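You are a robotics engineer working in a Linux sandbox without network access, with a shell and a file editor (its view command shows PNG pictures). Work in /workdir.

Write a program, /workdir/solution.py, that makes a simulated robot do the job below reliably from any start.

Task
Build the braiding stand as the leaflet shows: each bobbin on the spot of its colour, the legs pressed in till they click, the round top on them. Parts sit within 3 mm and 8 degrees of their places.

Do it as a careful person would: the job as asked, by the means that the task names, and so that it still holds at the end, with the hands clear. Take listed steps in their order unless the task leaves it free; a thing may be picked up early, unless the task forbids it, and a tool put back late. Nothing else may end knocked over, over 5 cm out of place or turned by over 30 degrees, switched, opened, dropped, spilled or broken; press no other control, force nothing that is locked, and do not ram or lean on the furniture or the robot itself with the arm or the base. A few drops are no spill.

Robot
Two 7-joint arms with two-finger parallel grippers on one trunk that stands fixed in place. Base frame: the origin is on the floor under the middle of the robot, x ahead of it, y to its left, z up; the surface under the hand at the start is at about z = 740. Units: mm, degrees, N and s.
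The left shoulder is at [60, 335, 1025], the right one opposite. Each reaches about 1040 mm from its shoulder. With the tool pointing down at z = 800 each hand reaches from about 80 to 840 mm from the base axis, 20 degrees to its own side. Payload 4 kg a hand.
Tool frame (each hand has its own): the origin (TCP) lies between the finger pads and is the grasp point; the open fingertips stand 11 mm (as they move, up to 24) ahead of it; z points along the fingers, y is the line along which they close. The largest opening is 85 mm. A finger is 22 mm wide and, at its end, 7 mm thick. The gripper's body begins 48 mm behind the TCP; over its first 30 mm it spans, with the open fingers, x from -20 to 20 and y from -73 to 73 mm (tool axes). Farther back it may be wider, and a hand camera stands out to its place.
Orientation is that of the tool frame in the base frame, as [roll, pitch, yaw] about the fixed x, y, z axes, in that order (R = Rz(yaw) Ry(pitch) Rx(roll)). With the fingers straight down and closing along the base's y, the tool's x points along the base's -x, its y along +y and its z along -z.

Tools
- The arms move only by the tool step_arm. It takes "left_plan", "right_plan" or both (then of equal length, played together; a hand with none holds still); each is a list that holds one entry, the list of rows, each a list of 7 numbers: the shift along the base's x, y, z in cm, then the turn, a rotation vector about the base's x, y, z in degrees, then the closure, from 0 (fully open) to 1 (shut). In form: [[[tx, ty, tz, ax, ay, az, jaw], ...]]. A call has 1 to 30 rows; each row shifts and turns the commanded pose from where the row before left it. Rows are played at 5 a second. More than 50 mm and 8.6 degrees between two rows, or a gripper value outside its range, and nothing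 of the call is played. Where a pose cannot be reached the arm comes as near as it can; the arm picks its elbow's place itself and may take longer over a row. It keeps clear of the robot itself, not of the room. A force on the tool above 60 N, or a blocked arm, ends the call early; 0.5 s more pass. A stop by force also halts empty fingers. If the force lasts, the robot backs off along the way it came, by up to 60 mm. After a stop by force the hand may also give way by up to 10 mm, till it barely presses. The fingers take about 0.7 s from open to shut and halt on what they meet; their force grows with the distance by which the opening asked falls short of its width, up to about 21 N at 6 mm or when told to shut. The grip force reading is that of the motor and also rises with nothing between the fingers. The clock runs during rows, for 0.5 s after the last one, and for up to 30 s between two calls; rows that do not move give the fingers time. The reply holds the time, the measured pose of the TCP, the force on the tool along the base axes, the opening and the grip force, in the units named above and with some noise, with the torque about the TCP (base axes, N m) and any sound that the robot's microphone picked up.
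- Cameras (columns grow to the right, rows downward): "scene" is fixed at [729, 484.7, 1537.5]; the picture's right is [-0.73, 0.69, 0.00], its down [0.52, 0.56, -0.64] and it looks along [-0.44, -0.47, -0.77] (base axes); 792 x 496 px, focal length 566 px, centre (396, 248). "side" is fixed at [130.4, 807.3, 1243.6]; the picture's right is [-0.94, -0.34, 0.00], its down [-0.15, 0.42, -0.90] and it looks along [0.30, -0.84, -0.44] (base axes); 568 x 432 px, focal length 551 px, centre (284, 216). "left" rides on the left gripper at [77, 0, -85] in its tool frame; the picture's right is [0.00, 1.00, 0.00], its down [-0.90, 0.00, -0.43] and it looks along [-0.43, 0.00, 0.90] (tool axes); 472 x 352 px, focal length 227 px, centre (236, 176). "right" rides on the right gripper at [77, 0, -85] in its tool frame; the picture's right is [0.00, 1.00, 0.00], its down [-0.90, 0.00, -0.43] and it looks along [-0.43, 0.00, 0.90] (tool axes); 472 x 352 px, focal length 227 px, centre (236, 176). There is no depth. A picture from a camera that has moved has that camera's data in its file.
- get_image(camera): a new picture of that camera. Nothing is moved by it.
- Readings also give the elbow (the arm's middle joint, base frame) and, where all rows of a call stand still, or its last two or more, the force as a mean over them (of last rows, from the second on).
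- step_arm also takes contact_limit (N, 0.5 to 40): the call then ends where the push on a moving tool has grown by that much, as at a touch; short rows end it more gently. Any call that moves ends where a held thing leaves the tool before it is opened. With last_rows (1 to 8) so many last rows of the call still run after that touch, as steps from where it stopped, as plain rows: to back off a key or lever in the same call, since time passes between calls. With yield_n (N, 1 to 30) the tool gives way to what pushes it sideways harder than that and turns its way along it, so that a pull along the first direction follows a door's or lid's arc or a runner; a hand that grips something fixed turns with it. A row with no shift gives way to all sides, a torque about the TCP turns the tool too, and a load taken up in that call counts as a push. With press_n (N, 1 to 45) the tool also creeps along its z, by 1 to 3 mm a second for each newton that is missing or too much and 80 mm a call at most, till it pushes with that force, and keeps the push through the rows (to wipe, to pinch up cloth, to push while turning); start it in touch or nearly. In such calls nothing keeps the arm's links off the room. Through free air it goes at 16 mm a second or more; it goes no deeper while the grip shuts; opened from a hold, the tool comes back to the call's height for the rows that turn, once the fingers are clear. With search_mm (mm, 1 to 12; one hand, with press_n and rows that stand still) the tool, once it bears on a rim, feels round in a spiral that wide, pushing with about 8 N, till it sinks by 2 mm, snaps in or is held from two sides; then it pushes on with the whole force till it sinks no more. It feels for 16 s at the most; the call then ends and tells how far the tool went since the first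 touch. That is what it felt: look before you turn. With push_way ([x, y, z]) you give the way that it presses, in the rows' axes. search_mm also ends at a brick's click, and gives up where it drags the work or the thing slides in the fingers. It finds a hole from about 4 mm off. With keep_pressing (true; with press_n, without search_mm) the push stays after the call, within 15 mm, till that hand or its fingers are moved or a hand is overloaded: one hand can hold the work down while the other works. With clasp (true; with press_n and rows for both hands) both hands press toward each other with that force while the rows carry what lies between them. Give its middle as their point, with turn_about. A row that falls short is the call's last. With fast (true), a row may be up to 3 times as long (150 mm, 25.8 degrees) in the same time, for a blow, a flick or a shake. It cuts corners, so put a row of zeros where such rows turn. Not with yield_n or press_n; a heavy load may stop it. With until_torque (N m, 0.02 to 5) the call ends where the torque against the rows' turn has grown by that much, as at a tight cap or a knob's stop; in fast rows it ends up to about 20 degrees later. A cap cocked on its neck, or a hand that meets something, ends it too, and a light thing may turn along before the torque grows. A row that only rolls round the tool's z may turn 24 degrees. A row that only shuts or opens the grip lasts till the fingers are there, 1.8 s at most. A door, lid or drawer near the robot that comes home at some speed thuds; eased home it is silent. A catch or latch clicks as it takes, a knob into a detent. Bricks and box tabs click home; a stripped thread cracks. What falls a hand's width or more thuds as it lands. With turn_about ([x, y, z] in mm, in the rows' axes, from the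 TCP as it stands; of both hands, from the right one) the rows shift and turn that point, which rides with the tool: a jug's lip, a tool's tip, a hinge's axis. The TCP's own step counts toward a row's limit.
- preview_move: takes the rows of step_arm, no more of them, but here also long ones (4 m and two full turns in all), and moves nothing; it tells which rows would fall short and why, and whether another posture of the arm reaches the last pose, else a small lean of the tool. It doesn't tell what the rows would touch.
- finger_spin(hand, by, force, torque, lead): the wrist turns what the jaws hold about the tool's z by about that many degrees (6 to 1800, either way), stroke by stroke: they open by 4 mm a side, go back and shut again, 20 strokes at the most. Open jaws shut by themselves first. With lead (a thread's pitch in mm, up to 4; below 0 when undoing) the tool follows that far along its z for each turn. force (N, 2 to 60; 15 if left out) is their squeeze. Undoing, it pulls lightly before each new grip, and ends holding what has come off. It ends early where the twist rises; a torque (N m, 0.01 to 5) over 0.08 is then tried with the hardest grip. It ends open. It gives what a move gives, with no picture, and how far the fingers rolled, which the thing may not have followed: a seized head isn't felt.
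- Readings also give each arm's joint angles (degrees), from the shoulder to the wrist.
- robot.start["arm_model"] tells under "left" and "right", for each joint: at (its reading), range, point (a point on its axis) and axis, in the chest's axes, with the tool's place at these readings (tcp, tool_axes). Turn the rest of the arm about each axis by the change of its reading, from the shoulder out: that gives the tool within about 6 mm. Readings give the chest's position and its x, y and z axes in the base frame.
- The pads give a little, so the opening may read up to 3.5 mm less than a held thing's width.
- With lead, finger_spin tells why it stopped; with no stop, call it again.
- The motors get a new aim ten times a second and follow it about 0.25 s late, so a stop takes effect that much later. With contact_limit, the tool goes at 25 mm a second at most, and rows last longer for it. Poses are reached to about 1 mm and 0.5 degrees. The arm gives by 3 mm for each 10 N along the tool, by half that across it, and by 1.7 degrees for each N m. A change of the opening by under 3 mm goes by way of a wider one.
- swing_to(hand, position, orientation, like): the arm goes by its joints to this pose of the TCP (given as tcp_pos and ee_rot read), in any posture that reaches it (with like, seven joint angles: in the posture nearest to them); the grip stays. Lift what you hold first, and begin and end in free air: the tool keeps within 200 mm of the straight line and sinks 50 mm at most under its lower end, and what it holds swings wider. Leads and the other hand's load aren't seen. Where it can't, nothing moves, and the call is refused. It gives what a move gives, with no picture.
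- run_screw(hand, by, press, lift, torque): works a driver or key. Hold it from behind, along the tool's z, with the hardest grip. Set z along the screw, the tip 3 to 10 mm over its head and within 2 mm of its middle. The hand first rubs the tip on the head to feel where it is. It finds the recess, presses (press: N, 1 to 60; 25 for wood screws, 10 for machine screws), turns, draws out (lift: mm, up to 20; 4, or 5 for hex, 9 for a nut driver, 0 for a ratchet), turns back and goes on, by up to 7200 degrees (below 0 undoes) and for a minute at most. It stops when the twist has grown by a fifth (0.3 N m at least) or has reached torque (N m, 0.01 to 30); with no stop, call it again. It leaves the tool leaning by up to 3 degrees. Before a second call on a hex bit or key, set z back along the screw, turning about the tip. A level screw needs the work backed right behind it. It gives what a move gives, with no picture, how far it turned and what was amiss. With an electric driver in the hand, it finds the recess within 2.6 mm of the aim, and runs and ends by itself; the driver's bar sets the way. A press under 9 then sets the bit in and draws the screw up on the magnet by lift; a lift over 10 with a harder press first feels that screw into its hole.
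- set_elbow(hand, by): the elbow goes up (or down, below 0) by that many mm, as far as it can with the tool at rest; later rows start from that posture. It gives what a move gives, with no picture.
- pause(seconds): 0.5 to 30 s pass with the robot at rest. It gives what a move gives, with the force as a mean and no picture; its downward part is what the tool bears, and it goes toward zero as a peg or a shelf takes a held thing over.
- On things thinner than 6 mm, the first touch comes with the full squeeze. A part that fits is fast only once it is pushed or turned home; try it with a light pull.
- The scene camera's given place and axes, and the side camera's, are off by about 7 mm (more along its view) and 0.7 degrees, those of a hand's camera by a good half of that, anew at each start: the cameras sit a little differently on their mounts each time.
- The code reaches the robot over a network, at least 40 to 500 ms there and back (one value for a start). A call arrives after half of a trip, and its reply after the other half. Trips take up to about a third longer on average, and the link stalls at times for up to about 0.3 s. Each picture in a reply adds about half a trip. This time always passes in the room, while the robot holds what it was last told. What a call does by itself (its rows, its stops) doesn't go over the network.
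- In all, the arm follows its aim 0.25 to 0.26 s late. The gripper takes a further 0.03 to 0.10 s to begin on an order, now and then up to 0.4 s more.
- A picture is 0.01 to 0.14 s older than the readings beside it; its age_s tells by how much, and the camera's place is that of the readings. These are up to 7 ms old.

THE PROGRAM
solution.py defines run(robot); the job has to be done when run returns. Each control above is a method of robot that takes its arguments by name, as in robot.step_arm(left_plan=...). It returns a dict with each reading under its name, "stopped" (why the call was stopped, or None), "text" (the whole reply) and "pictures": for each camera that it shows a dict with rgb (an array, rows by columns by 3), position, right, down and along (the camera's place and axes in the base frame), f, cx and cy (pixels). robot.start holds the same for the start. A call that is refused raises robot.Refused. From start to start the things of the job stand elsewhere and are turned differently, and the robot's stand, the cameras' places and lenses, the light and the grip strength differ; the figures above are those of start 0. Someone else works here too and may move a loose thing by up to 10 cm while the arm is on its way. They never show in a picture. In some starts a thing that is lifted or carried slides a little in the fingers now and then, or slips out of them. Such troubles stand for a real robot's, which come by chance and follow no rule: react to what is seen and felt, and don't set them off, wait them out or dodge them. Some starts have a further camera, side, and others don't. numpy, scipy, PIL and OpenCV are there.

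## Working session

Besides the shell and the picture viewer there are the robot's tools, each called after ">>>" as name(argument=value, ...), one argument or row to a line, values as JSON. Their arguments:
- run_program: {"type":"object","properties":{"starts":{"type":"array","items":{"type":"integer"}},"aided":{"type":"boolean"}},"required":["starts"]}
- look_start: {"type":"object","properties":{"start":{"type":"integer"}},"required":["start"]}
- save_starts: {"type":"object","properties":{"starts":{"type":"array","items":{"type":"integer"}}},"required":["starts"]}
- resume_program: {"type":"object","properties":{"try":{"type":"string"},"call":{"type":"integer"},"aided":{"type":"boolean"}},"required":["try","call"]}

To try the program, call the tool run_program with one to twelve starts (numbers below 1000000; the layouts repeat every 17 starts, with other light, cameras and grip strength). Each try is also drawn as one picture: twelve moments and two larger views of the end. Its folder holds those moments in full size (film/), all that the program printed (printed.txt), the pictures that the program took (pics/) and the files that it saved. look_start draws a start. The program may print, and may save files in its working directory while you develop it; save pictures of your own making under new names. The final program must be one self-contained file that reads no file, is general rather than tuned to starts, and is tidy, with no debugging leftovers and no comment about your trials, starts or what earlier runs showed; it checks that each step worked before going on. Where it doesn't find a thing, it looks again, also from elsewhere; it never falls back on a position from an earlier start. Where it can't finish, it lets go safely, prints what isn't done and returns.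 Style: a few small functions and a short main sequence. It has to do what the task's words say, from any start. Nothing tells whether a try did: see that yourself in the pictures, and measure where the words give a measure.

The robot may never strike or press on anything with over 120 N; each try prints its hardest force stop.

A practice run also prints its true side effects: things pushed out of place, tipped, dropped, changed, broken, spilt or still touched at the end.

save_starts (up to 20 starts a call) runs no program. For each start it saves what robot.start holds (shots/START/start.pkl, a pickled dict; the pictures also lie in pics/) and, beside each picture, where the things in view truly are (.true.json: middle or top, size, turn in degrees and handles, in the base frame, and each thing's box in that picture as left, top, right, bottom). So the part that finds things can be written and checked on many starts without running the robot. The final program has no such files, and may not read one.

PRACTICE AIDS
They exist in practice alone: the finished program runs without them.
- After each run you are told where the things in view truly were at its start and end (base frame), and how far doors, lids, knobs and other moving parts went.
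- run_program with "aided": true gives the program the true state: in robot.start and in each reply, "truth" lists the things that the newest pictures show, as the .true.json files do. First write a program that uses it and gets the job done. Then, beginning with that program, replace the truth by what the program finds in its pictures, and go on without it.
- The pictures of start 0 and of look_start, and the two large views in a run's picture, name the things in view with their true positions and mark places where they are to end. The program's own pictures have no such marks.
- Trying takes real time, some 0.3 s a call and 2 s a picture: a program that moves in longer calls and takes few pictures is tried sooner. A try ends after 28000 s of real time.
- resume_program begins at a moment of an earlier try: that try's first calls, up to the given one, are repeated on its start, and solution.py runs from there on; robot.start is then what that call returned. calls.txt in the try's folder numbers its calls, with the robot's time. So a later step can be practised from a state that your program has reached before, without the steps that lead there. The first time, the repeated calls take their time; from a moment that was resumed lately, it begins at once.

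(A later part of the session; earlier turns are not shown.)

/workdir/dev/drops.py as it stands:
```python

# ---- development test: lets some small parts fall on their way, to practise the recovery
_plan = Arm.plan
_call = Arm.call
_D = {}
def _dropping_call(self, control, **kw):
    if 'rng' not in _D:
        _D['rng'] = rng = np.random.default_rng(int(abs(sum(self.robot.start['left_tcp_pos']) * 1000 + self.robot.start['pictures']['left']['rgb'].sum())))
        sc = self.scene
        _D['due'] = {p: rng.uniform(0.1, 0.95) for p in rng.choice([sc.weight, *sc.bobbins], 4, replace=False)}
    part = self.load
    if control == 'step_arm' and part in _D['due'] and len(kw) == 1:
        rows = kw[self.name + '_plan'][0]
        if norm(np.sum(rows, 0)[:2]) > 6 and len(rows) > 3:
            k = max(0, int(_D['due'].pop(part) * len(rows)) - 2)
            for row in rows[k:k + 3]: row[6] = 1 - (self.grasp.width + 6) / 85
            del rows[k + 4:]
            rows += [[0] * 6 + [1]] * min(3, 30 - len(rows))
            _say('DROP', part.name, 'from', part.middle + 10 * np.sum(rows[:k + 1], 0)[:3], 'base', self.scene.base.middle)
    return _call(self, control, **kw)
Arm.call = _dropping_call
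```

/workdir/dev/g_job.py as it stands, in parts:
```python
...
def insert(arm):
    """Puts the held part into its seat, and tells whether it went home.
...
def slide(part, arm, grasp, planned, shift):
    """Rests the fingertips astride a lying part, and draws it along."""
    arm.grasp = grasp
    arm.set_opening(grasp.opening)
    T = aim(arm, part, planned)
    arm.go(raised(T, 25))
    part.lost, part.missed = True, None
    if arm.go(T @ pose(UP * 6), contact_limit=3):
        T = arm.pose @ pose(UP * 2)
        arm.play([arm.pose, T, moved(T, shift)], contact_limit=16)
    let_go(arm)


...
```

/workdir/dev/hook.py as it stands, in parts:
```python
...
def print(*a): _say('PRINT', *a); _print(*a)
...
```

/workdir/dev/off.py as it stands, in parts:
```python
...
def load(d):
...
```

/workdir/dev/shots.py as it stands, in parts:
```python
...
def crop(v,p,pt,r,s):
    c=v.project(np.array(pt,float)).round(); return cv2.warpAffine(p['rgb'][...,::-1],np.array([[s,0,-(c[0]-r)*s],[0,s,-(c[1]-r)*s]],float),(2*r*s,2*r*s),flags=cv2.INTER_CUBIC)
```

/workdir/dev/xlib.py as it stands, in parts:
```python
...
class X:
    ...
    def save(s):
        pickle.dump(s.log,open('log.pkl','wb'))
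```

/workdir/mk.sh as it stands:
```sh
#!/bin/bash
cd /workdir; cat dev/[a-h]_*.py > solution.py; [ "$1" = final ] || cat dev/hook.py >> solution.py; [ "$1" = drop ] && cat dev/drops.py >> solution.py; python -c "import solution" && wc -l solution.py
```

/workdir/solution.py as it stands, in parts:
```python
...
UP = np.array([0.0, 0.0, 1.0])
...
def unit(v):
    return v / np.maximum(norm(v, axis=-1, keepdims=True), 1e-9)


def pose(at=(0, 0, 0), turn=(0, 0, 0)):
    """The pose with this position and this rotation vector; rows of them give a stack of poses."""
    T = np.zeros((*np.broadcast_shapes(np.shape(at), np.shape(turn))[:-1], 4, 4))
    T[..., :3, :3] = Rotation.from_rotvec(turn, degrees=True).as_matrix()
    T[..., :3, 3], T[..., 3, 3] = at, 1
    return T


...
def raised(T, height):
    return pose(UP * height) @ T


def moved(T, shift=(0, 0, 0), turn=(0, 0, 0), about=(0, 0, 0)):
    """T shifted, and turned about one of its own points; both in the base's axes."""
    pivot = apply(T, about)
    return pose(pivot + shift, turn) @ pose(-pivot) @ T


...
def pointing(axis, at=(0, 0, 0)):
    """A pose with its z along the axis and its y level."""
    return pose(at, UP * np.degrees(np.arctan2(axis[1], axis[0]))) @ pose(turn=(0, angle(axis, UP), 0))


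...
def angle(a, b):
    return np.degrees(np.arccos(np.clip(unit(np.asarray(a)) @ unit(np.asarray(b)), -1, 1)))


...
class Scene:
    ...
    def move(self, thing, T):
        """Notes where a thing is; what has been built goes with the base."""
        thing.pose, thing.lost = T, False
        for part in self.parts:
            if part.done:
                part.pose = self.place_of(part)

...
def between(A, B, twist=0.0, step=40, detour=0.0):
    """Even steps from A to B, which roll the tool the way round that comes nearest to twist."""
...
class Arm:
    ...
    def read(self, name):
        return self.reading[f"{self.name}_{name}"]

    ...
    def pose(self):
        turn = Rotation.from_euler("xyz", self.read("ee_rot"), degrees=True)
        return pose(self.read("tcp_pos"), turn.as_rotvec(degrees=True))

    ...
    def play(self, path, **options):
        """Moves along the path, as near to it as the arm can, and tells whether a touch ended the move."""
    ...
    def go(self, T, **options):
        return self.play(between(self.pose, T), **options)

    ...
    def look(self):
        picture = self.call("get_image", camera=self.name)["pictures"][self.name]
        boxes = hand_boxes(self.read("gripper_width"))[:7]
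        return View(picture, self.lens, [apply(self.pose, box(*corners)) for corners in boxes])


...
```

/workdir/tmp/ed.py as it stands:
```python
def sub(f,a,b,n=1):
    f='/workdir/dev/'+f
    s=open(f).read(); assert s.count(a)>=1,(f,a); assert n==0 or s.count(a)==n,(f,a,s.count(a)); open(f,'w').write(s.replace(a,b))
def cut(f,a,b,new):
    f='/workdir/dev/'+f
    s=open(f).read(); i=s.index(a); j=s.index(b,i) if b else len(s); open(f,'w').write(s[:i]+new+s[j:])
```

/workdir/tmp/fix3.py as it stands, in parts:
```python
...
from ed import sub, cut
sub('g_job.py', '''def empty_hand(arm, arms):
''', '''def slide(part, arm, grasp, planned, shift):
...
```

View /workdir/runs/034_start1056/film.png

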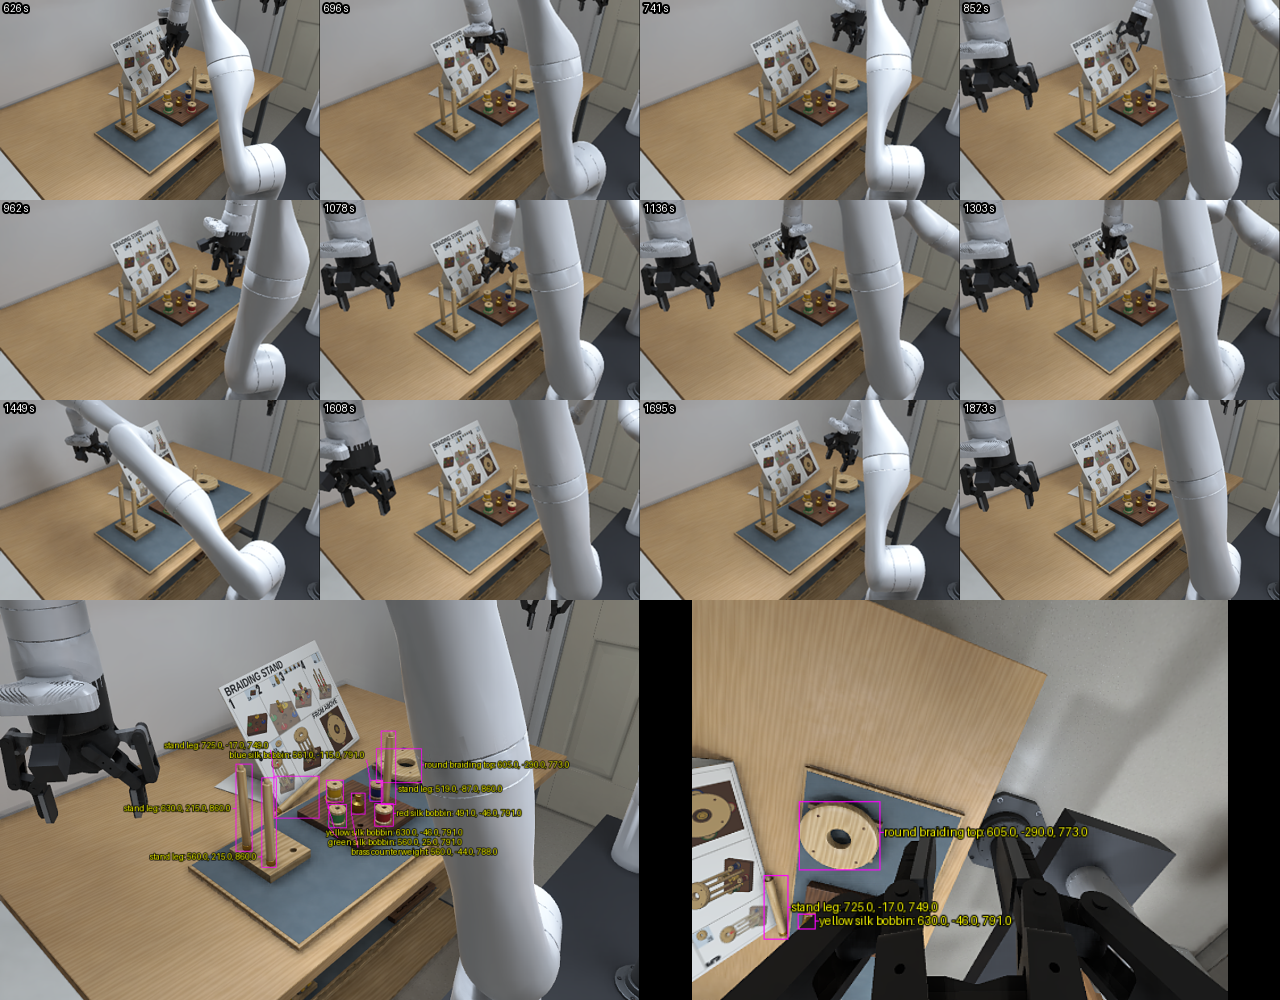

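```bash
cd /workdir; nproc; uptime; python - <<'EOF'
import pickle, numpy as np
np.set_printoptions(suppress=True, precision=1, linewidth=200)
log=pickle.load(open('runs/034_start1056/log.pkl','rb'))
for a,b in ((185,189),(234,238),(360,364)):
    for i in range(a,b+1):
        n,kw,o=log[i]
        if n!='step_arm': continue
        rows=np.array(kw.get('right_plan',[[[0]*7]])[0])
        print(i,{k:v for k,v in kw.items() if 'plan' not in k},len(rows),rows[:,:3].sum(0)*10,'->',o['right_tcp_pos'],o['right_wrist_force'],o['right_gripper_width'],o['time_s'],(o['stopped'] or '')[:40])
    print()
print(log[186][2]['text'][-700:])
EOF
```

```text
2
 12:37:37 up 18:24,  0 users,  load average: 0.04, 0.25, 0.42
185 {} 2 [ -1.4  -0.6 -29.2] -> [728.9, -72.7, 800.8] [0.5, -0.5, 1.2] 11.9 1095.9 
186 {'contact_limit': 3} 2 [  1.8   0.8 -30.1] -> [729.7, -71.9, 781.7] [0.1, -0.9, -0.5] 11.9 1097.7 stopped in row 1 (right hand): the force
187 {'contact_limit': 16} 8 [  12.5 -229.6   -1.9] -> [743.9, -300.5, 778.2] [1.0, 0.2, -0.8] 11.9 1107.9 
188 {} 4 [0. 0. 0.] -> [743.9, -300.3, 778.3] [0.4, -0.1, 0.5] 11.9 1109.3 
189 {} 3 [ 0.  0. 65.] -> [741.9, -301.5, 842.9] [0.0, -0.1, 0.0] 11.9 1110.5 

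234 {} 2 [  1.8  -2.4 -30.1] -> [731.0, -77.5, 800.1] [0.4, -0.2, -0.4] 11.9 1233.2 
235 {'contact_limit': 3} 2 [  1.7   1.6 -29.4] -> [732.2, -76.2, 781.4] [-1.3, 0.2, 0.3] 11.9 1235.0 stopped in row 1 (right hand): the force
236 {'contact_limit': 16} 7 [   0.5 -159.9   -1.9] -> [734.9, -234.7, 781.5] [0.4, -0.4, 0.9] 11.9 1242.4 
237 {} 4 [0. 0. 0.] -> [734.9, -234.6, 781.3] [-0.2, -0.2, 0.7] 11.9 1243.8 
238 {} 3 [ 0.  0. 65.] -> [732.5, -235.4, 847.3] [0.1, 0.5, -0.1] 11.9 1245.1 

360 {} 2 [  0.3  -2.2 -27.2] -> [731.4, -79.2, 803.4] [-0.2, 0.1, 0.4] 12.0 1525.8 
361 {'contact_limit': 3} 2 [  1.6   2.2 -30.4] -> [731.3, -78.2, 780.6] [0.2, -0.2, -0.2] 12.0 1527.8 stopped in row 1 (right hand): the force
362 {'contact_limit': 16} 7 [   0.5 -159.8   -1.9] -> [736.7, -238.1, 779.0] [0.0, 0.2, -1.0] 12.0 1535.2 
363 {} 4 [0. 0. 0.] -> [736.8, -238.0, 779.1] [-0.5, -0.5, 0.5] 12.0 1536.6 
364 {} 3 [ 0.  0. 65.] -> [734.8, -237.8, 845.9] [0.3, 0.5, 0.2] 12.0 1537.8 

[-4.9, 20.9, 39.3, 72.6, -12.9, 90.8, -97.8]
left_elbow: [212.1, 351.2, 1416.9]
right_tcp_pos: [729.7, -71.9, 781.7]
right_ee_rot: [165.1, 0.3, 101.7]
right_wrist_force: [0.1, -0.9, -0.5]
right_moment: [-0.01, 0.01, 0.02]
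right_gripper_width: 11.9
right_finger_force: 0.1
right_joint angles: [30.4, 60.8, 19.4, 59.6, -18.7, 47.5, 89.9]
right_elbow: [380.2, -147.7, 1224.9]
right joints allow a turn about the tool's z of: [290.0, -120.0]
chest position: [-0.1, -0.1, 1024.9]
chest axes: [[1.0, 0.0, 0.0], [0.0, 1.0, 0.0], [0.0, 0.0, 1.0]]
stopped in row 1 (right hand): the force on the tool changed by as much as was asked; the commanded pose now lies on the row's line, as far along as the tool got
```

```bash
cd /workdir; head -3 runs/034_start1056/calls.txt; sed -n 562,572p runs/034_start1056/calls.txt; cat > dev/dragtest.py <<'EOF'


def run(robot):
    arm = Arm(robot, "right", Scene())
    arm.opening = 12.6
    print(arm.pose[:3, 3], arm.read("gripper_width"))
    print(arm.go(moved(arm.pose, (1.8, 0.8, -30)), contact_limit=3), arm.pose[:3, 3], arm.read("wrist_force"))
    arm.play([arm.pose] * 6, press_n=7)
    print(arm.pose[:3, 3], arm.read("wrist_force"), arm.reading["text"][-300:])
    arm.play(between(arm.pose, moved(arm.pose, (12, -230, 0)), step=9), press_n=7)
    print(arm.pose[:3, 3], arm.read("wrist_force"), arm.reading["text"][-300:])
    arm.go(raised(arm.pose, 65))
    arm.look()
EOF
./mk.sh final; cat dev/dragtest.py >> solution.py; python -c "import solution"
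```

```text
1 1.1 s step_arm
2 3.1 s step_arm
3 6.5 s step_arm
562 1091.4 s step_arm
563 1091.5 s get_image
564 1092.9 s step_arm
565 1093.9 s step_arm
566 1094.0 s get_image
567 1095.9 s step_arm
568 1097.7 s step_arm
569 1107.9 s step_arm
570 1109.3 s step_arm
571 1110.5 s step_arm
572 1111.6 s step_arm
1394 solution.py
```

>>> resume_program(
  try="034_start1056",
  call=567,
)

```text
start 1056: the program ran to its end; ended at 1107 s after 5 calls; force stops 0; side effects: none; picture: runs/035_start1056/film.png
truly, at the start (base frame, mm): round braiding top middle [605.0, -290.0, 773.0], turned -90.0 degrees; red silk bobbin middle [390.0, -187.0, 771.0], turned 6.0 degrees; blue silk bobbin middle [408.0, 309.0, 771.0], turned 180.0 degrees; yellow silk bobbin middle [526.0, 298.0, 771.0], turned 64.0 degrees; green silk bobbin middle [452.0, -289.0, 771.0], turned 165.0 degrees; brass counterweight middle [351.0, -22.0, 754.0], turned -90.0 degrees; stand leg middle [560.0, 215.0, 860.0], turned -90.0 degrees; stand leg middle [560.0, 155.0, 860.0], turned -90.0 degrees; stand leg middle [630.0, 215.0, 860.0], turned -90.0 degrees; stand leg middle [630.0, 155.0, 860.0], turned -90.0 degrees; braiding stand base middle [560.0, -45.0, 773.0], turned -90.0 degrees; braiding stand board middle [540.0, -45.0, 756.0], turned -90.0 degrees
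truly, at the end (base frame, mm): round braiding top middle [605.0, -290.0, 773.0], turned -90.0 degrees; red silk bobbin middle [491.0, -46.0, 791.0], turned 23.0 degrees; blue silk bobbin middle [561.0, -115.0, 791.0], turned 136.0 degrees; yellow silk bobbin middle [630.0, -46.0, 791.0], turned 34.0 degrees; green silk bobbin middle [560.0, 25.0, 791.0], turned -165.0 degrees; brass counterweight middle [560.0, -44.0, 788.0], turned 141.0 degrees; stand leg middle [560.0, 215.0, 860.0], turned -90.0 degrees; stand leg middle [519.0, -87.0, 860.0], turned -120.0 degrees; stand leg middle [630.0, 215.0, 860.0], turned -90.0 degrees; stand leg middle [746.0, -231.0, 749.0], turned 12.0 degrees; braiding stand leaflet middle [864.0, -142.0, 873.0], turned -77.0 degrees; braiding stand base middle [561.0, -45.0, 773.0], turned -90.0 degrees; braiding stand board middle [540.0, -45.0, 756.0], turned -90.0 degrees
[729.2 -72.5 800.8] 11.9
True [729.7 -72.5 782.4] [0.8, 0.4, 0.6]
[731.5 -71.1 776.6] [-3.6, 0.5, 4.9] .2
right_finger_force: 2.3
right_joint angles: [30.2, 61.4, 19.2, 59.2, -18.8, 47.1, 90.1]
right_elbow: [380.7, -150.8, 1226.3]
right joints allow a turn about the tool's z of: [280.0, -120.0]
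chest position: [-0.3, -0.1, 1024.9]
chest axes: [[1.0, 0.0, 0.0002], [0.0, 1.0, 0.0], [-0.0002, 0.0, 1.0]]
[ 748.2 -296.3  775.6] [-0.7, 2.8, 7.3] ht_finger_force: 4.1
right_joint angles: [6.2, 56.6, 9.7, 69.2, -16.7, 40.1, 111.4]
right_elbow: [411.3, -297.6, 1253.4]
right joints allow a turn about the tool's z of: [310.0, -110.0]
chest position: [-0.3, -0.0, 1024.9]
chest axes: [[1.0, 0.0, 0.0002], [0.0, 1.0, -0.0001], [-0.0002, 0.0001, 1.0]]
```

```bash
cd /workdir; python - <<'EOF'
import sys
sys.path.insert(0,'tmp')
from ed import *
sub('g_job.py','"""Rests the fingertips astride a lying part, and draws it along."""','"""Presses the fingertips astride a lying part, and draws it along."""')
sub('g_job.py','''        T = arm.pose @ pose(UP * 2)
        arm.play([arm.pose, T, moved(T, shift)], contact_limit=16)
''','''        arm.play([arm.pose] * 6, press_n=7)
        arm.play(between(arm.pose, moved(arm.pose, shift), step=9), press_n=7)
        part.pose = moved(part.pose, shift)
''')
EOF
python - <<'EOF'
import pickle, numpy as np
cases=pickle.load(open('/workdir/runs/030_start1056/cases.pkl','rb'))
d={c['side']:(c['mount'].tolist(),c['cast'].tolist()) for c in cases}
open('/workdir/dev/known.py','w').write(f'''

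def survey(scene, arms):
    for arm in arms:
        arm.lens.mount, arm.lens.cast = map(np.array, {d!r}[arm.name])
    scene.legs[0].seat, scene.legs[0].clicked = pose((-42, -42, 6)), True
    for part in [scene.weight, *scene.bobbins, scene.legs[0]]:
        part.done, part.lost = True, False
    scene.move(scene.base, np.array({cases[-1]['base'].tolist()!r}))
    scene.move(scene.board, pose((539, -44.5, 739.5)))
    scene.move(scene.leaflet, pose((773.8, -173.4, 740), UP * 13))
    scene.move(scene.top, pose((605, -289.5, 764)))
    scene.move(scene.legs[2], pose((560, 215, 758)))
    scene.move(scene.legs[3], pose((630, 215, 758)))
    axis = unit(np.array([0.2, -0.98, -0.03]))
    scene.move(scene.legs[1], pointing(axis, (722.4, -10.6, 753.9) - 102 * axis))
def share_out_holes(scene):
    for leg, hole in zip(scene.legs[1:], [(42, -42), (-42, 42), (42, 42)]):
        leg.seat = pose((*hole, 6))
''')
EOF
./mk.sh; cat dev/known.py >> solution.py; python -c "import solution"
```

```text
1474 solution.py
```

>>> resume_program(
  try="034_start1056",
  call=559,
  aided=true,
)

```text
start 1056: the program ran to its end; ended at 1374 s after 116 calls; force stops 0; side effects: none; picture: runs/036_start1056/film.png
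truly, at the start (base frame, mm): round braiding top middle [605.0, -290.0, 773.0], turned -90.0 degrees; red silk bobbin middle [390.0, -187.0, 771.0], turned 6.0 degrees; blue silk bobbin middle [408.0, 309.0, 771.0], turned 180.0 degrees; yellow silk bobbin middle [526.0, 298.0, 771.0], turned 64.0 degrees; green silk bobbin middle [452.0, -289.0, 771.0], turned 165.0 degrees; brass counterweight middle [351.0, -22.0, 754.0], turned -90.0 degrees; stand leg middle [560.0, 215.0, 860.0], turned -90.0 degrees; stand leg middle [560.0, 155.0, 860.0], turned -90.0 degrees; stand leg middle [630.0, 215.0, 860.0], turned -90.0 degrees; stand leg middle [630.0, 155.0, 860.0], turned -90.0 degrees; braiding stand base middle [560.0, -45.0, 773.0], turned -90.0 degrees; braiding stand board middle [540.0, -45.0, 756.0], turned -90.0 degrees
truly, at the end (base frame, mm): round braiding top middle [605.0, -290.0, 773.0], turned -90.0 degrees; red silk bobbin middle [491.0, -46.0, 791.0], turned 23.0 degrees; blue silk bobbin middle [561.0, -115.0, 791.0], turned 136.0 degrees; yellow silk bobbin middle [630.0, -46.0, 791.0], turned 34.0 degrees; green silk bobbin middle [560.0, 25.0, 791.0], turned -165.0 degrees; brass counterweight middle [560.0, -44.0, 788.0], turned 141.0 degrees; stand leg middle [560.0, 215.0, 860.0], turned -90.0 degrees; stand leg middle [519.0, -87.0, 860.0], turned -120.0 degrees; stand leg middle [630.0, 215.0, 860.0], turned -90.0 degrees; stand leg middle [720.0, -12.0, 752.0], turned 8.0 degrees
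Trying again: no hand can bring the leg 2 to its place.
Trying again: no hand can bring the leg 2 to its place.
Trying again: the leg 2 had to be moved first.
Trying again: the leg 2 needs another grasp.
Trying again: no hand can bring the leg 2 to its place.
Trying again: no hand can bring the leg 2 to its place.
Giving up: no hand can bring the leg 2 to its place.
Not in place: leg 2, leg 3, leg 4, round top.
```

```bash
cd /workdir; cut -c1-250 runs/036_start1056/trace.txt | grep -v "out of reach" | grep -v "leg 2 NONE" | head -50
```

```text
[0 0s p0] choose_slide ===== SLIDE leg 2 at [722.4 -10.6 753.9] tilt 91.7 NONE 
[0 0s p0] PRINT Trying again: no hand can bring the leg 2 to its place.
[20 1109s p4] find leg 2 0.46 at [722.3 -10.4 751.9] tilt 92.1/93 err [ 1.3  0.6 -2.1] (24s)
[20 1109s p4] choose_slide ===== SLIDE leg 2 at [722.3 -10.4 751.9] tilt 92.1/93 err [ 1.3  0.6 -2.1] NONE 
[20 1109s p4] PRINT Trying again: no hand can bring the leg 2 to its place.
[40 1165s p8] find leg 2 0.49 at [721.7 -10.8 751.6] tilt 93.5/93 err [ 0.7  0.2 -2.4] (17s)
[40 1165s p8] choose_slide ===== SLIDE leg 2 at [721.7 -10.8 751.6] tilt 93.5/93 err [ 0.7  0.2 -2.4] right in part [-29.3   0.   40.8] at [701.5  45.5 786.8] z [ 2.4  1.1 -9.6] y [9.5 1.9 2.6] shift [  12.  -229.7    0. ] (3s)
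[47 1197s p10] confirm leg 2 True 0.68 (0.68/0.69) at [721.3 -10.1 752.4] tilt 93.9/93 err [ 0.3  0.9 -1.6] 
[51 1203s p10] PRINT Trying again: the leg 2 had to be moved first.
[70 1228s p14] find leg 2 0.47 at [720.9 -10.9 751.9] tilt 92.4/92 err [ 0.9  1.1 -0.1] (23s)
[70 1228s p14] choose_slide ===== SLIDE leg 2 at [720.9 -10.9 751.9] tilt 92.4/92 err [ 0.9  1.1 -0.1] right in part [-29.3   0.  163.2] at [725.8 -72.4 776.8] z [ 2.5  0.5 -9.7] y [9.5 2.  2.6] shift [  -0. -160.    0.] 
[77 1263s p16] confirm leg 2 True 0.75 (0.75/0.79) at [724.2 -16.7 745.8] tilt 94.7/92 err [ 4.2 -4.7 -6.2] 
[77 1263s p16] PRINT Trying again: the leg 2 needs another grasp.
[77 1263s p16] choose_slide ===== SLIDE leg 2 at [724.2 -16.7 745.8] tilt 94.7/92 err [ 4.2 -4.7 -6.2] NONE 
[77 1263s p16] PRINT Trying again: no hand can bring the leg 2 to its place.
[97 1293s p20] find leg 2 0.66 at [571.  203.6 878.7] tilt 1.4/0 err [ 11.  -11.4  18.7] (32s)
[97 1293s p20] PRINT Trying again: no hand can bring the leg 2 to its place.
[101 1334s p20] SWING right [[12.3, 35.0, 83.6, 72.9, -35.5, 100.5, 142.7], [-31.4, 19.4, -1.0, 71.0, 0.2, 89.8, 110.3]] time_s: 1334.3 left_tcp_pos: [450.1, 556.7, 1110.7] left_ee_
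[114 1352s p24] find leg 2 0.53 at [722.7 -14.  750.8] tilt 91.5/92 err [ 2.7 -2.  -1.2] (12s)
[114 1352s p24] choose_slide ===== SLIDE leg 2 at [722.7 -14.  750.8] tilt 91.5/92 err [ 2.7 -2.  -1.2] NONE 
[114 1352s p24] PRINT Giving up: no hand can bring the leg 2 to its place.
[116 1374s p24] PRINT Not in place: leg 2, leg 3, leg 4, round top.
```

```bash
cd /workdir; python - <<'EOF'
import pickle, numpy as np
np.set_printoptions(suppress=True, precision=1, linewidth=200)
log=pickle.load(open('runs/036_start1056/log.pkl','rb'))
for i in range(46,52):
    n,kw,o=log[i]
    if n!='step_arm': 
        print(i,n,[(t['name'],t['centre'],t['tilt']) for t in o.get('truth',[]) if 'leg' in t['name'] and t['tilt']>45]); continue
    rows=np.array(kw.get('right_plan',[[[0]*7]])[0])
    print(i,{k:v for k,v in kw.items() if 'plan' not in k},len(rows),rows[:,:3].sum(0)*10,'->',o['right_tcp_pos'],o['right_ee_rot'],o['right_wrist_force'],o['right_gripper_width'],(o['stopped'] or '')[:40])
EOF
cat tmp/mc3.py | head -60
```

```text
46 {} 3 [65.8 15.6  4.5] -> [700.4, 47.3, 843.3] [164.9, -3.6, 102.4] [0.5, 0.7, 0.7] 11.9 
47 get_image [('stand leg', [721.0, -11.0, 754.0], 93)]
48 {} 2 [  0.2  -1.5 -30.6] -> [701.7, 44.5, 812.7] [164.9, -3.7, 102.9] [0.0, 0.2, 0.9] 11.9 
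49 {'contact_limit': 3} 2 [  0.3   2.1 -30.8] -> [700.8, 47.2, 783.5] [165.1, -4.1, 102.9] [-0.1, 0.0, 2.2] 12.5 
50 {} 4 [0. 0. 0.] -> [700.8, 47.1, 783.3] [165.1, -4.1, 102.9] [-0.3, -0.2, 2.7] 13.0 
51 {} 3 [ 0.  0. 65.] -> [701.7, 49.4, 847.7] [165.1, -4.1, 102.9] [1.0, 0.0, 0.4] 11.9 
exec(open('/workdir/tmp/mc.py').read().rsplit('if __name__',1)[0])
res=pickle.load(open('/workdir/tmp/mc_base.pkl','rb'))
stuck=[r[0] for r in res if 'STUCK' in r[-1]]
def real(n):
    S,arms=layout(n)
    if n==1065:
        for p in S.parts[:4]: p.done=True; p.pose=S.place_of(p)
        b=S.bobbins[3]; b.pose=lying(b,(613,162,758),(0.05,1,0)); return S,arms,b,11
def two(a):
    S,arms,part,k=sample(*a) if a else real(1065); m=apply(inv(S.board.pose),part.middle).round().tolist()
    l=apply(inv(S.leaflet.pose),part.middle).round().tolist()
    t=time.time(); sh,c=slides(part,arms); p=choose_slide(part,arms); t=time.time()-t
    return f"{a} {k} {part.name[:9]} {m[:2]} leaf {l[:2]} free {len(sh)} takeable {np.isfinite(c).sum()} "+(f"{p[0].name} slant {p[2][2,1]:.2f} z {p[2][:3,2]} shift {p[3][:2].round()}" if p else 'NONE')+f" {t:.0f}s"
if __name__=='__main__':
    from multiprocessing import Pool
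    with Pool(2) as P: print('\n'.join(P.map(two,[None]+stuck,1)))
```

```bash
cd /workdir; python - <<'EOF'
import sys
sys.path.insert(0,'tmp')
from ed import *
sub('g_job.py','arm.go(T @ pose(UP * 6), contact_limit=3)','arm.go(T @ pose(UP * 10), contact_limit=3)')
EOF
./mk.sh final; awk 'length>115 {print FNR}' solution.py; grep -n -i -E "truth|pickle|open\(|debug|trial|start [0-9]|TODO" solution.py; python -m pyflakes solution.py 2>&1 | head; cp solution.py tmp/solution_final_v2.py; md5sum solution.py
```

```text
1395 solution.py
python3.13: No module named pyflakes
db7ce0912b34a94239189d202f3c0f19  solution.py
```

>>> run_program(
  starts=[146,147,148,149,150,151,152,153,154,155],
  aided=false,
)

```text
start 146: the program ran to its end; ended at 637 s after 400 calls; force stops 0; side effects: none; picture: runs/037_start146/film.png
truly, at the start (base frame, mm): round braiding top middle [555.0, -240.0, 773.0], turned -90.0 degrees; red silk bobbin middle [427.0, -289.0, 771.0], turned -105.0 degrees; blue silk bobbin middle [532.0, 340.0, 771.0], turned -167.0 degrees; yellow silk bobbin middle [635.0, 206.0, 771.0], turned 113.0 degrees; green silk bobbin middle [336.0, -304.0, 771.0], turned -91.0 degrees; brass counterweight middle [447.0, 137.0, 776.0], turned -162.0 degrees; stand leg middle [510.0, 265.0, 860.0], turned -90.0 degrees; stand leg middle [510.0, 205.0, 860.0], turned -90.0 degrees; stand leg middle [580.0, 265.0, 860.0], turned -90.0 degrees; stand leg middle [580.0, 205.0, 860.0], turned -90.0 degrees; braiding stand base middle [510.0, 5.0, 773.0], turned -90.0 degrees; braiding stand board middle [490.0, 5.0, 756.0], turned -90.0 degrees
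truly, at the end (base frame, mm): round braiding top middle [515.0, 6.0, 961.0], turned -1.0 degrees; red silk bobbin middle [446.0, 7.0, 791.0], turned -75.0 degrees; blue silk bobbin middle [514.0, -64.0, 791.0], turned 149.0 degrees; yellow silk bobbin middle [585.0, 5.0, 791.0], turned 158.0 degrees; green silk bobbin middle [517.0, 76.0, 791.0], turned -61.0 degrees; brass counterweight middle [516.0, 6.0, 788.0], turned -178.0 degrees; stand leg middle [474.0, 49.0, 860.0], turned -121.0 degrees; stand leg middle [472.0, -35.0, 860.0], turned -120.0 degrees; stand leg middle [558.0, 48.0, 860.0], turned -106.0 degrees; stand leg middle [556.0, -36.0, 860.0], turned -121.0 degrees
The braiding stand is built.

start 147: the program ran to its end; ended at 627 s after 372 calls; force stops 0; side effects: none; picture: runs/037_start147/film.png
truly, at the start (base frame, mm): round braiding top middle [505.0, -240.0, 773.0], turned -90.0 degrees; red silk bobbin middle [332.0, -192.0, 771.0], turned -17.0 degrees; blue silk bobbin middle [586.0, 177.0, 771.0], turned 19.0 degrees; yellow silk bobbin middle [369.0, 315.0, 771.0], turned 168.0 degrees; green silk bobbin middle [311.0, -66.0, 771.0], turned 38.0 degrees; brass counterweight middle [292.0, 147.0, 776.0], turned -143.0 degrees; stand leg middle [460.0, 265.0, 860.0], turned -90.0 degrees; stand leg middle [460.0, 205.0, 860.0], turned -90.0 degrees; stand leg middle [530.0, 265.0, 860.0], turned -90.0 degrees; stand leg middle [530.0, 205.0, 860.0], turned -90.0 degrees; braiding stand base middle [460.0, 5.0, 773.0], turned -90.0 degrees; braiding stand board middle [440.0, 5.0, 756.0], turned -90.0 degrees; braiding stand leaflet middle [742.0, 127.0, 873.0], turned -85.0 degrees
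truly, at the end (base frame, mm): round braiding top middle [460.0, 6.0, 961.0], turned -89.0 degrees; red silk bobbin middle [389.0, 6.0, 791.0], turned -1.0 degrees; blue silk bobbin middle [460.0, -65.0, 791.0], turned -11.0 degrees; yellow silk bobbin middle [530.0, 6.0, 791.0], turned -162.0 degrees; green silk bobbin middle [460.0, 76.0, 791.0], turned 67.0 degrees; brass counterweight middle [460.0, 6.0, 788.0], turned -173.0 degrees; stand leg middle [418.0, 47.0, 860.0], turned -120.0 degrees; stand leg middle [418.0, -37.0, 860.0], turned -120.0 degrees; stand leg middle [502.0, 48.0, 860.0], turned -120.0 degrees; stand leg middle [502.0, -36.0, 860.0], turned -120.0 degrees
The braiding stand is built.

start 148: the program ran to its end; ended at 651 s after 417 calls; force stops 0; side effects: none; picture: runs/037_start148/film.png
truly, at the start (base frame, mm): round braiding top middle [655.0, -240.0, 773.0], turned -90.0 degrees; red silk bobbin middle [440.0, -129.0, 771.0], turned 88.0 degrees; blue silk bobbin middle [462.0, 220.0, 771.0], turned -159.0 degrees; yellow silk bobbin middle [469.0, 134.0, 771.0], turned 90.0 degrees; green silk bobbin middle [459.0, -299.0, 771.0], turned 173.0 degrees; brass counterweight middle [545.0, -231.0, 776.0], turned 98.0 degrees; stand leg middle [610.0, 265.0, 860.0], turned -90.0 degrees; stand leg middle [610.0, 205.0, 860.0], turned -90.0 degrees; stand leg middle [680.0, 265.0, 860.0], turned -90.0 degrees; stand leg middle [680.0, 205.0, 860.0], turned -90.0 degrees; braiding stand base middle [610.0, 5.0, 773.0], turned -90.0 degrees; braiding stand board middle [590.0, 5.0, 756.0], turned -90.0 degrees
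truly, at the end (base frame, mm): round braiding top middle [611.0, 5.0, 961.0], turned -90.0 degrees; red silk bobbin middle [539.0, 5.0, 791.0], turned 102.0 degrees; blue silk bobbin middle [610.0, -64.0, 791.0], turned 169.0 degrees; yellow silk bobbin middle [681.0, 5.0, 791.0], turned 90.0 degrees; green silk bobbin middle [611.0, 75.0, 791.0], turned -151.0 degrees; brass counterweight middle [611.0, 5.0, 788.0], turned 112.0 degrees; stand leg middle [568.0, 47.0, 860.0], turned -105.0 degrees; stand leg middle [568.0, -37.0, 860.0], turned -101.0 degrees; stand leg middle [652.0, 47.0, 860.0], turned -105.0 degrees; stand leg middle [652.0, -37.0, 860.0], turned -56.0 degrees
Trying again: the round top slipped out of the fingers.
The braiding stand is built.

start 149: the program ran to its end; ended at 817 s after 431 calls; force stops 0; side effects: none; picture: runs/037_start149/film.png
truly, at the start (base frame, mm): round braiding top middle [555.0, -240.0, 773.0], turned -90.0 degrees; red silk bobbin middle [350.0, -352.0, 771.0], turned 171.0 degrees; blue silk bobbin middle [367.0, 32.0, 771.0], turned 178.0 degrees; yellow silk bobbin middle [357.0, 329.0, 771.0], turned 87.0 degrees; green silk bobbin middle [342.0, -17.0, 771.0], turned 0.0 degrees; brass counterweight middle [545.0, -345.0, 776.0], turned -76.0 degrees; stand leg middle [510.0, 265.0, 860.0], turned -90.0 degrees; stand leg middle [510.0, 205.0, 860.0], turned -90.0 degrees; stand leg middle [580.0, 265.0, 860.0], turned -90.0 degrees; stand leg middle [580.0, 205.0, 860.0], turned -90.0 degrees; braiding stand base middle [510.0, 5.0, 773.0], turned -90.0 degrees; braiding stand board middle [490.0, 5.0, 756.0], turned -90.0 degrees
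truly, at the end (base frame, mm): round braiding top middle [511.0, 6.0, 961.0], turned -90.0 degrees; red silk bobbin middle [441.0, 5.0, 791.0], turned -143.0 degrees; blue silk bobbin middle [510.0, -64.0, 791.0], turned 164.0 degrees; yellow silk bobbin middle [580.0, 5.0, 791.0], turned -33.0 degrees; green silk bobbin middle [510.0, 75.0, 791.0], turned 16.0 degrees; brass counterweight middle [511.0, 5.0, 788.0], turned -51.0 degrees; stand leg middle [468.0, 47.0, 860.0], turned -119.0 degrees; stand leg middle [468.0, -37.0, 860.0], turned -120.0 degrees; stand leg middle [552.0, 47.0, 860.0], turned -130.0 degrees; stand leg middle [552.0, -37.0, 860.0], turned -105.0 degrees
Trying again: the counterweight slipped out of the fingers.
Trying again: the fingers didn't close on the counterweight.
The braiding stand is built.

start 150: the program ran to its end; ended at 616 s after 397 calls; force stops 0; side effects: none; picture: runs/037_start150/film.png
truly, at the start (base frame, mm): round braiding top middle [505.0, -190.0, 773.0], turned -90.0 degrees; red silk bobbin middle [326.0, -328.0, 759.0], turned 110.0 degrees; blue silk bobbin middle [580.0, 387.0, 771.0], turned -92.0 degrees; yellow silk bobbin middle [319.0, -37.0, 771.0], turned 134.0 degrees; green silk bobbin middle [429.0, -342.0, 758.0], turned -177.0 degrees; brass counterweight middle [288.0, -217.0, 776.0], turned 28.0 degrees; stand leg middle [460.0, 315.0, 860.0], turned -90.0 degrees; stand leg middle [460.0, 255.0, 860.0], turned -90.0 degrees; stand leg middle [530.0, 315.0, 860.0], turned -90.0 degrees; stand leg middle [530.0, 255.0, 860.0], turned -90.0 degrees; braiding stand base middle [460.0, 55.0, 773.0], turned -90.0 degrees; braiding stand board middle [440.0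, 55.0, 756.0], turned -90.0 degrees; braiding stand leaflet middle [760.0, 1.0, 873.0], turned -79.0 degrees
truly, at the end (base frame, mm): round braiding top middle [461.0, 55.0, 961.0], turned -90.0 degrees; red silk bobbin middle [390.0, 55.0, 791.0], turned 59.0 degrees; blue silk bobbin middle [461.0, -15.0, 791.0], turned -125.0 degrees; yellow silk bobbin middle [531.0, 55.0, 791.0], turned 165.0 degrees; green silk bobbin middle [460.0, 125.0, 791.0], turned -27.0 degrees; brass counterweight middle [461.0, 55.0, 788.0], turned 59.0 degrees; stand leg middle [419.0, 97.0, 860.0], turned -121.0 degrees; stand leg middle [418.0, 13.0, 860.0], turned -120.0 degrees; stand leg middle [503.0, 97.0, 860.0], turned -120.0 degrees; stand leg middle [502.0, 13.0, 860.0], turned -120.0 degrees
Trying again: the blue bobbin isn't where it was.
The braiding stand is built.

start 151: the program ran to its end; ended at 607 s after 377 calls; force stops 0; side effects: none; picture: runs/037_start151/film.png
truly, at the start (base frame, mm): round braiding top middle [455.0, -240.0, 773.0], turned -90.0 degrees; red silk bobbin middle [346.0, -225.0, 771.0], turned -88.0 degrees; blue silk bobbin middle [252.0, 173.0, 771.0], turned 94.0 degrees; yellow silk bobbin middle [528.0, 345.0, 771.0], turned -127.0 degrees; green silk bobbin middle [346.0, 135.0, 771.0], turned -97.0 degrees; brass counterweight middle [328.0, -328.0, 776.0], turned 69.0 degrees; stand leg middle [410.0, 265.0, 860.0], turned -90.0 degrees; stand leg middle [410.0, 205.0, 860.0], turned -90.0 degrees; stand leg middle [480.0, 265.0, 860.0], turned -90.0 degrees; stand leg middle [480.0, 205.0, 860.0], turned -90.0 degrees; braiding stand base middle [410.0, 5.0, 773.0], turned -90.0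 degrees; braiding stand board middle [390.0, 5.0, 756.0], turned -90.0 degrees; braiding stand leaflet middle [695.0, 123.0, 873.0], turned -93.0 degrees
truly, at the end (base frame, mm): round braiding top middle [410.0, 5.0, 961.0], turned -90.0 degrees; red silk bobbin middle [340.0, 6.0, 791.0], turned -61.0 degrees; blue silk bobbin middle [410.0, -65.0, 791.0], turned 63.0 degrees; yellow silk bobbin middle [480.0, 5.0, 791.0], turned -171.0 degrees; green silk bobbin middle [410.0, 76.0, 791.0], turned -112.0 degrees; brass counterweight middle [410.0, 5.0, 788.0], turned 160.0 degrees; stand leg middle [368.0, 47.0, 860.0], turned -120.0 degrees; stand leg middle [368.0, -37.0, 860.0], turned -120.0 degrees; stand leg middle [452.0, 47.0, 860.0], turned -120.0 degrees; stand leg middle [452.0, -37.0, 860.0], turned -116.0 degrees
The braiding stand is built.

start 152: the program ran to its end; ended at 679 s after 378 calls; force stops 0; side effects: none; picture: runs/037_start152/film.png
truly, at the start (base frame, mm): round braiding top middle [455.0, -290.0, 773.0], turned -90.0 degrees; red silk bobbin middle [253.0, -316.0, 771.0], turned 16.0 degrees; blue silk bobbin middle [296.0, 279.0, 771.0], turned 113.0 degrees; yellow silk bobbin middle [464.0, 305.0, 771.0], turned -117.0 degrees; green silk bobbin middle [280.0, -437.0, 758.0], turned -4.0 degrees; brass counterweight middle [265.0, 89.0, 776.0], turned 40.0 degrees; stand leg middle [410.0, 215.0, 860.0], turned -90.0 degrees; stand leg middle [410.0, 155.0, 860.0], turned -90.0 degrees; stand leg middle [480.0, 215.0, 860.0], turned -90.0 degrees; stand leg middle [480.0, 155.0, 860.0], turned -90.0 degrees; braiding stand base middle [410.0, -45.0, 773.0], turned -90.0 degrees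; braiding stand board middle [390.0, -45.0, 756.0], turned -90.0 degrees; braiding stand leaflet middle [695.0, -102.0, 873.0], turned -83.0 degrees
truly, at the end (base frame, mm): round braiding top middle [410.0, -45.0, 961.0], turned -90.0 degrees; red silk bobbin middle [340.0, -45.0, 791.0], turned 28.0 degrees; blue silk bobbin middle [410.0, -115.0, 791.0], turned 68.0 degrees; yellow silk bobbin middle [480.0, -45.0, 791.0], turned -162.0 degrees; green silk bobbin middle [410.0, 25.0, 791.0], turned -119.0 degrees; brass counterweight middle [410.0, -45.0, 788.0], turned 11.0 degrees; stand leg middle [368.0, -3.0, 860.0], turned -120.0 degrees; stand leg middle [368.0, -87.0, 860.0], turned -120.0 degrees; stand leg middle [452.0, -3.0, 860.0], turned -120.0 degrees; stand leg middle [452.0, -87.0, 860.0], turned -120.0 degrees
The braiding stand is built.

start 153: the program ran to its end; ended at 579 s after 365 calls; force stops 0; side effects: none; picture: runs/037_start153/film.png
truly, at the start (base frame, mm): round braiding top middle [455.0, -240.0, 773.0], turned -90.0 degrees; red silk bobbin middle [313.0, -333.0, 771.0], turned -21.0 degrees; blue silk bobbin middle [286.0, 162.0, 771.0], turned -75.0 degrees; yellow silk bobbin middle [297.0, 332.0, 771.0], turned -44.0 degrees; green silk bobbin middle [259.0, -205.0, 771.0], turned -33.0 degrees; brass counterweight middle [257.0, -52.0, 776.0], turned -9.0 degrees; stand leg middle [410.0, 265.0, 860.0], turned -90.0 degrees; stand leg middle [410.0, 205.0, 860.0], turned -90.0 degrees; stand leg middle [480.0, 265.0, 860.0], turned -90.0 degrees; stand leg middle [480.0, 205.0, 860.0], turned -90.0 degrees; braiding stand base middle [410.0, 5.0, 773.0], turned -90.0 degrees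; braiding stand board middle [390.0, 5.0, 756.0], turned -90.0 degrees; braiding stand leaflet middle [677.0, 83.0, 873.0], turned -92.0 degrees
truly, at the end (base frame, mm): round braiding top middle [410.0, 5.0, 961.0], turned -90.0 degrees; red silk bobbin middle [340.0, 5.0, 791.0], turned -66.0 degrees; blue silk bobbin middle [410.0, -64.0, 791.0], turned -104.0 degrees; yellow silk bobbin middle [480.0, 6.0, 791.0], turned -29.0 degrees; green silk bobbin middle [410.0, 75.0, 791.0], turned -4.0 degrees; brass counterweight middle [410.0, 5.0, 788.0], turned 5.0 degrees; stand leg middle [368.0, 47.0, 860.0], turned -120.0 degrees; stand leg middle [368.0, -37.0, 860.0], turned -120.0 degrees; stand leg middle [452.0, 47.0, 860.0], turned -120.0 degrees; stand leg middle [452.0, -37.0, 860.0], turned -120.0 degrees
The braiding stand is built.

start 154: the program ran to its end; ended at 564 s after 379 calls; force stops 0; side effects: none; picture: runs/037_start154/film.png
truly, at the start (base frame, mm): round braiding top middle [555.0, -290.0, 773.0], turned -90.0 degrees; red silk bobbin middle [378.0, -454.0, 758.0], turned -177.0 degrees; blue silk bobbin middle [664.0, 221.0, 759.0], turned 169.0 degrees; yellow silk bobbin middle [371.0, 167.0, 771.0], turned -79.0 degrees; green silk bobbin middle [424.0, -291.0, 771.0], turned -127.0 degrees; brass counterweight middle [508.0, 95.0, 776.0], turned 18.0 degrees; stand leg middle [510.0, 215.0, 860.0], turned -90.0 degrees; stand leg middle [510.0, 155.0, 860.0], turned -90.0 degrees; stand leg middle [580.0, 215.0, 860.0], turned -90.0 degrees; stand leg middle [580.0, 155.0, 860.0], turned -90.0 degrees; braiding stand base middle [510.0, -45.0, 773.0], turned -90.0 degrees; braiding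 stand board middle [490.0, -45.0, 756.0], turned -90.0 degrees
truly, at the end (base frame, mm): round braiding top middle [510.0, -45.0, 961.0], turned 0.0 degrees; red silk bobbin middle [440.0, -45.0, 791.0], turned -117.0 degrees; blue silk bobbin middle [511.0, -115.0, 791.0], turned 139.0 degrees; yellow silk bobbin middle [580.0, -45.0, 791.0], turned -110.0 degrees; green silk bobbin middle [511.0, 25.0, 791.0], turned -96.0 degrees; brass counterweight middle [511.0, -45.0, 788.0], turned 4.0 degrees; stand leg middle [468.0, -3.0, 860.0], turned -120.0 degrees; stand leg middle [468.0, -87.0, 860.0], turned -120.0 degrees; stand leg middle [552.0, -3.0, 860.0], turned -105.0 degrees; stand leg middle [552.0, -87.0, 860.0], turned -120.0 degrees
The braiding stand is built.

start 155: the program ran to its end; ended at 1041 s after 512 calls; force stops 0; side effects: none; picture: runs/037_start155/film.png
truly, at the start (base frame, mm): round braiding top middle [605.0, -290.0, 773.0], turned -90.0 degrees; red silk bobbin middle [390.0, -187.0, 771.0], turned 6.0 degrees; blue silk bobbin middle [408.0, 309.0, 771.0], turned -180.0 degrees; yellow silk bobbin middle [526.0, 298.0, 771.0], turned 64.0 degrees; green silk bobbin middle [452.0, -289.0, 771.0], turned 165.0 degrees; brass counterweight middle [352.0, -21.0, 754.0], turned -90.0 degrees; stand leg middle [560.0, 215.0, 860.0], turned -90.0 degrees; stand leg middle [560.0, 155.0, 860.0], turned -90.0 degrees; stand leg middle [630.0, 215.0, 860.0], turned -90.0 degrees; stand leg middle [630.0, 155.0, 860.0], turned -90.0 degrees; braiding stand base middle [560.0, -45.0, 773.0], turned -90.0 degrees; braiding stand board middle [540.0, -45.0, 756.0], turned -90.0 degrees; braiding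 stand leaflet middle [860.0, -141.0, 873.0], turned -76.0 degrees
truly, at the end (base frame, mm): round braiding top middle [561.0, -44.0, 961.0], turned -90.0 degrees; red silk bobbin middle [491.0, -45.0, 791.0], turned 26.0 degrees; blue silk bobbin middle [561.0, -115.0, 791.0], turned 135.0 degrees; yellow silk bobbin middle [630.0, -45.0, 791.0], turned 42.0 degrees; green silk bobbin middle [560.0, 25.0, 791.0], turned -167.0 degrees; brass counterweight middle [560.0, -44.0, 788.0], turned 144.0 degrees; stand leg middle [518.0, -3.0, 860.0], turned -120.0 degrees; stand leg middle [518.0, -87.0, 860.0], turned -120.0 degrees; stand leg middle [602.0, -3.0, 860.0], turned -105.0 degrees; stand leg middle [602.0, -87.0, 860.0], turned -148.0 degrees
Trying again: the counterweight had to be moved first.
Trying again: the leg 2 slipped out of the fingers.
Trying again: no hand can bring the leg 2 to its place.
Trying again: the leg 2 had to be moved first.
The braiding stand is built.
```

```bash
cd /workdir; md5sum solution.py tmp/solution_final_v2.py; ls runs/037_start146 runs/037_start146/film; python - <<'EOF'
import numpy as np
# base at start, then true ends: top, red, blue, yellow, green, weight, legs(-,+),(-,-),(+,+),(+,-)
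R={146:[(510,5),(515,6),(446,7),(514,-64),(585,5),(517,76),(516,6),(474,49),(472,-35),(558,48),(556,-36)],
147:[(460,5),(460,6),(389,6),(460,-65),(530,6),(460,76),(460,6),(418,47),(418,-37),(502,48),(502,-36)],
148:[(610,5),(611,5),(539,5),(610,-64),(681,5),(611,75),(611,5),(568,47),(568,-37),(652,47),(652,-37)],
149:[(510,5),(511,6),(441,5),(510,-64),(580,5),(510,75),(511,5),(468,47),(468,-37),(552,47),(552,-37)],
150:[(460,55),(461,55),(390,55),(461,-15),(531,55),(460,125),(461,55),(419,97),(418,13),(503,97),(502,13)],
151:[(410,5),(410,5),(340,6),(410,-65),(480,5),(410,76),(410,5),(368,47),(368,-37),(452,47),(452,-37)],
152:[(410,-45),(410,-45),(340,-45),(410,-115),(480,-45),(410,25),(410,-45),(368,-3),(368,-87),(452,-3),(452,-87)],
153:[(410,5),(410,5),(340,5),(410,-64),(480,6),(410,75),(410,5),(368,47),(368,-37),(452,47),(452,-37)],
154:[(510,-45),(510,-45),(440,-45),(511,-115),(580,-45),(511,25),(511,-45),(468,-3),(468,-87),(552,-3),(552,-87)],
155:[(560,-45),(561,-44),(491,-45),(561,-115),(630,-45),(560,25),(560,-44),(518,-3),(518,-87),(602,-3),(602,-87)]}
seats=np.array([0,-70,-70j,70,70j,0,-42+42j,-42-42j,42+42j,42-42j])
for k,v in R.items():
    p=np.array([complex(*q) for q in v]); b0,p=p[0],p[1:]
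    c=p[6:].mean(); r=((p[6:]-c)*seats[6:].conj()).sum(); r/=abs(r)
    print(k,'base (from its legs) moved %.1f mm, %.1f deg; worst part off its place %.1f mm'%(abs(c-b0),np.degrees(np.angle(r)),abs(p-c-r*seats).max()))
from PIL import Image
W=Image.new('RGB',(5*400,2*300))
for i,k in enumerate(R):
    im=Image.open(f'runs/037_start{k}/film.png'); W.paste(im.crop((0,600,640,1000)).crop((100,20,580,380)).resize((400,300)),(i%5*400,i//5*300))
W.save('tmp/ends037.png')
EOF
```

```text
db7ce0912b34a94239189d202f3c0f19  solution.py
db7ce0912b34a94239189d202f3c0f19  tmp/solution_final_v2.py
runs/037_start146:
calls.txt
film
film.png
pics
printed.txt
solution.py

runs/037_start146/film:
00_0s.png
01_30s.png
02_53s.png
03_75s.png
04_131s.png
05_167s.png
06_219s.png
07_273s.png
08_340s.png
09_426s.png
10_529s.png
11_637s.png
146 base (from its legs) moved 5.2 mm, -1.0 deg; worst part off its place 1.2 mm
147 base (from its legs) moved 0.5 mm, 0.3 deg; worst part off its place 1.4 mm
148 base (from its legs) moved 0.0 mm, 0.0 deg; worst part off its place 1.0 mm
149 base (from its legs) moved 0.0 mm, 0.0 deg; worst part off its place 1.4 mm
150 base (from its legs) moved 0.5 mm, -0.3 deg; worst part off its place 0.9 mm
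151 base (from its legs) moved 0.0 mm, 0.0 deg; worst part off its place 1.0 mm
152 base (from its legs) moved 0.0 mm, 0.0 deg; worst part off its place 0.0 mm
153 base (from its legs) moved 0.0 mm, 0.0 deg; worst part off its place 1.0 mm
154 base (from its legs) moved 0.0 mm, 0.0 deg; worst part off its place 1.0 mm
155 base (from its legs) moved 0.0 mm, 0.0 deg; worst part off its place 1.4 mm
```

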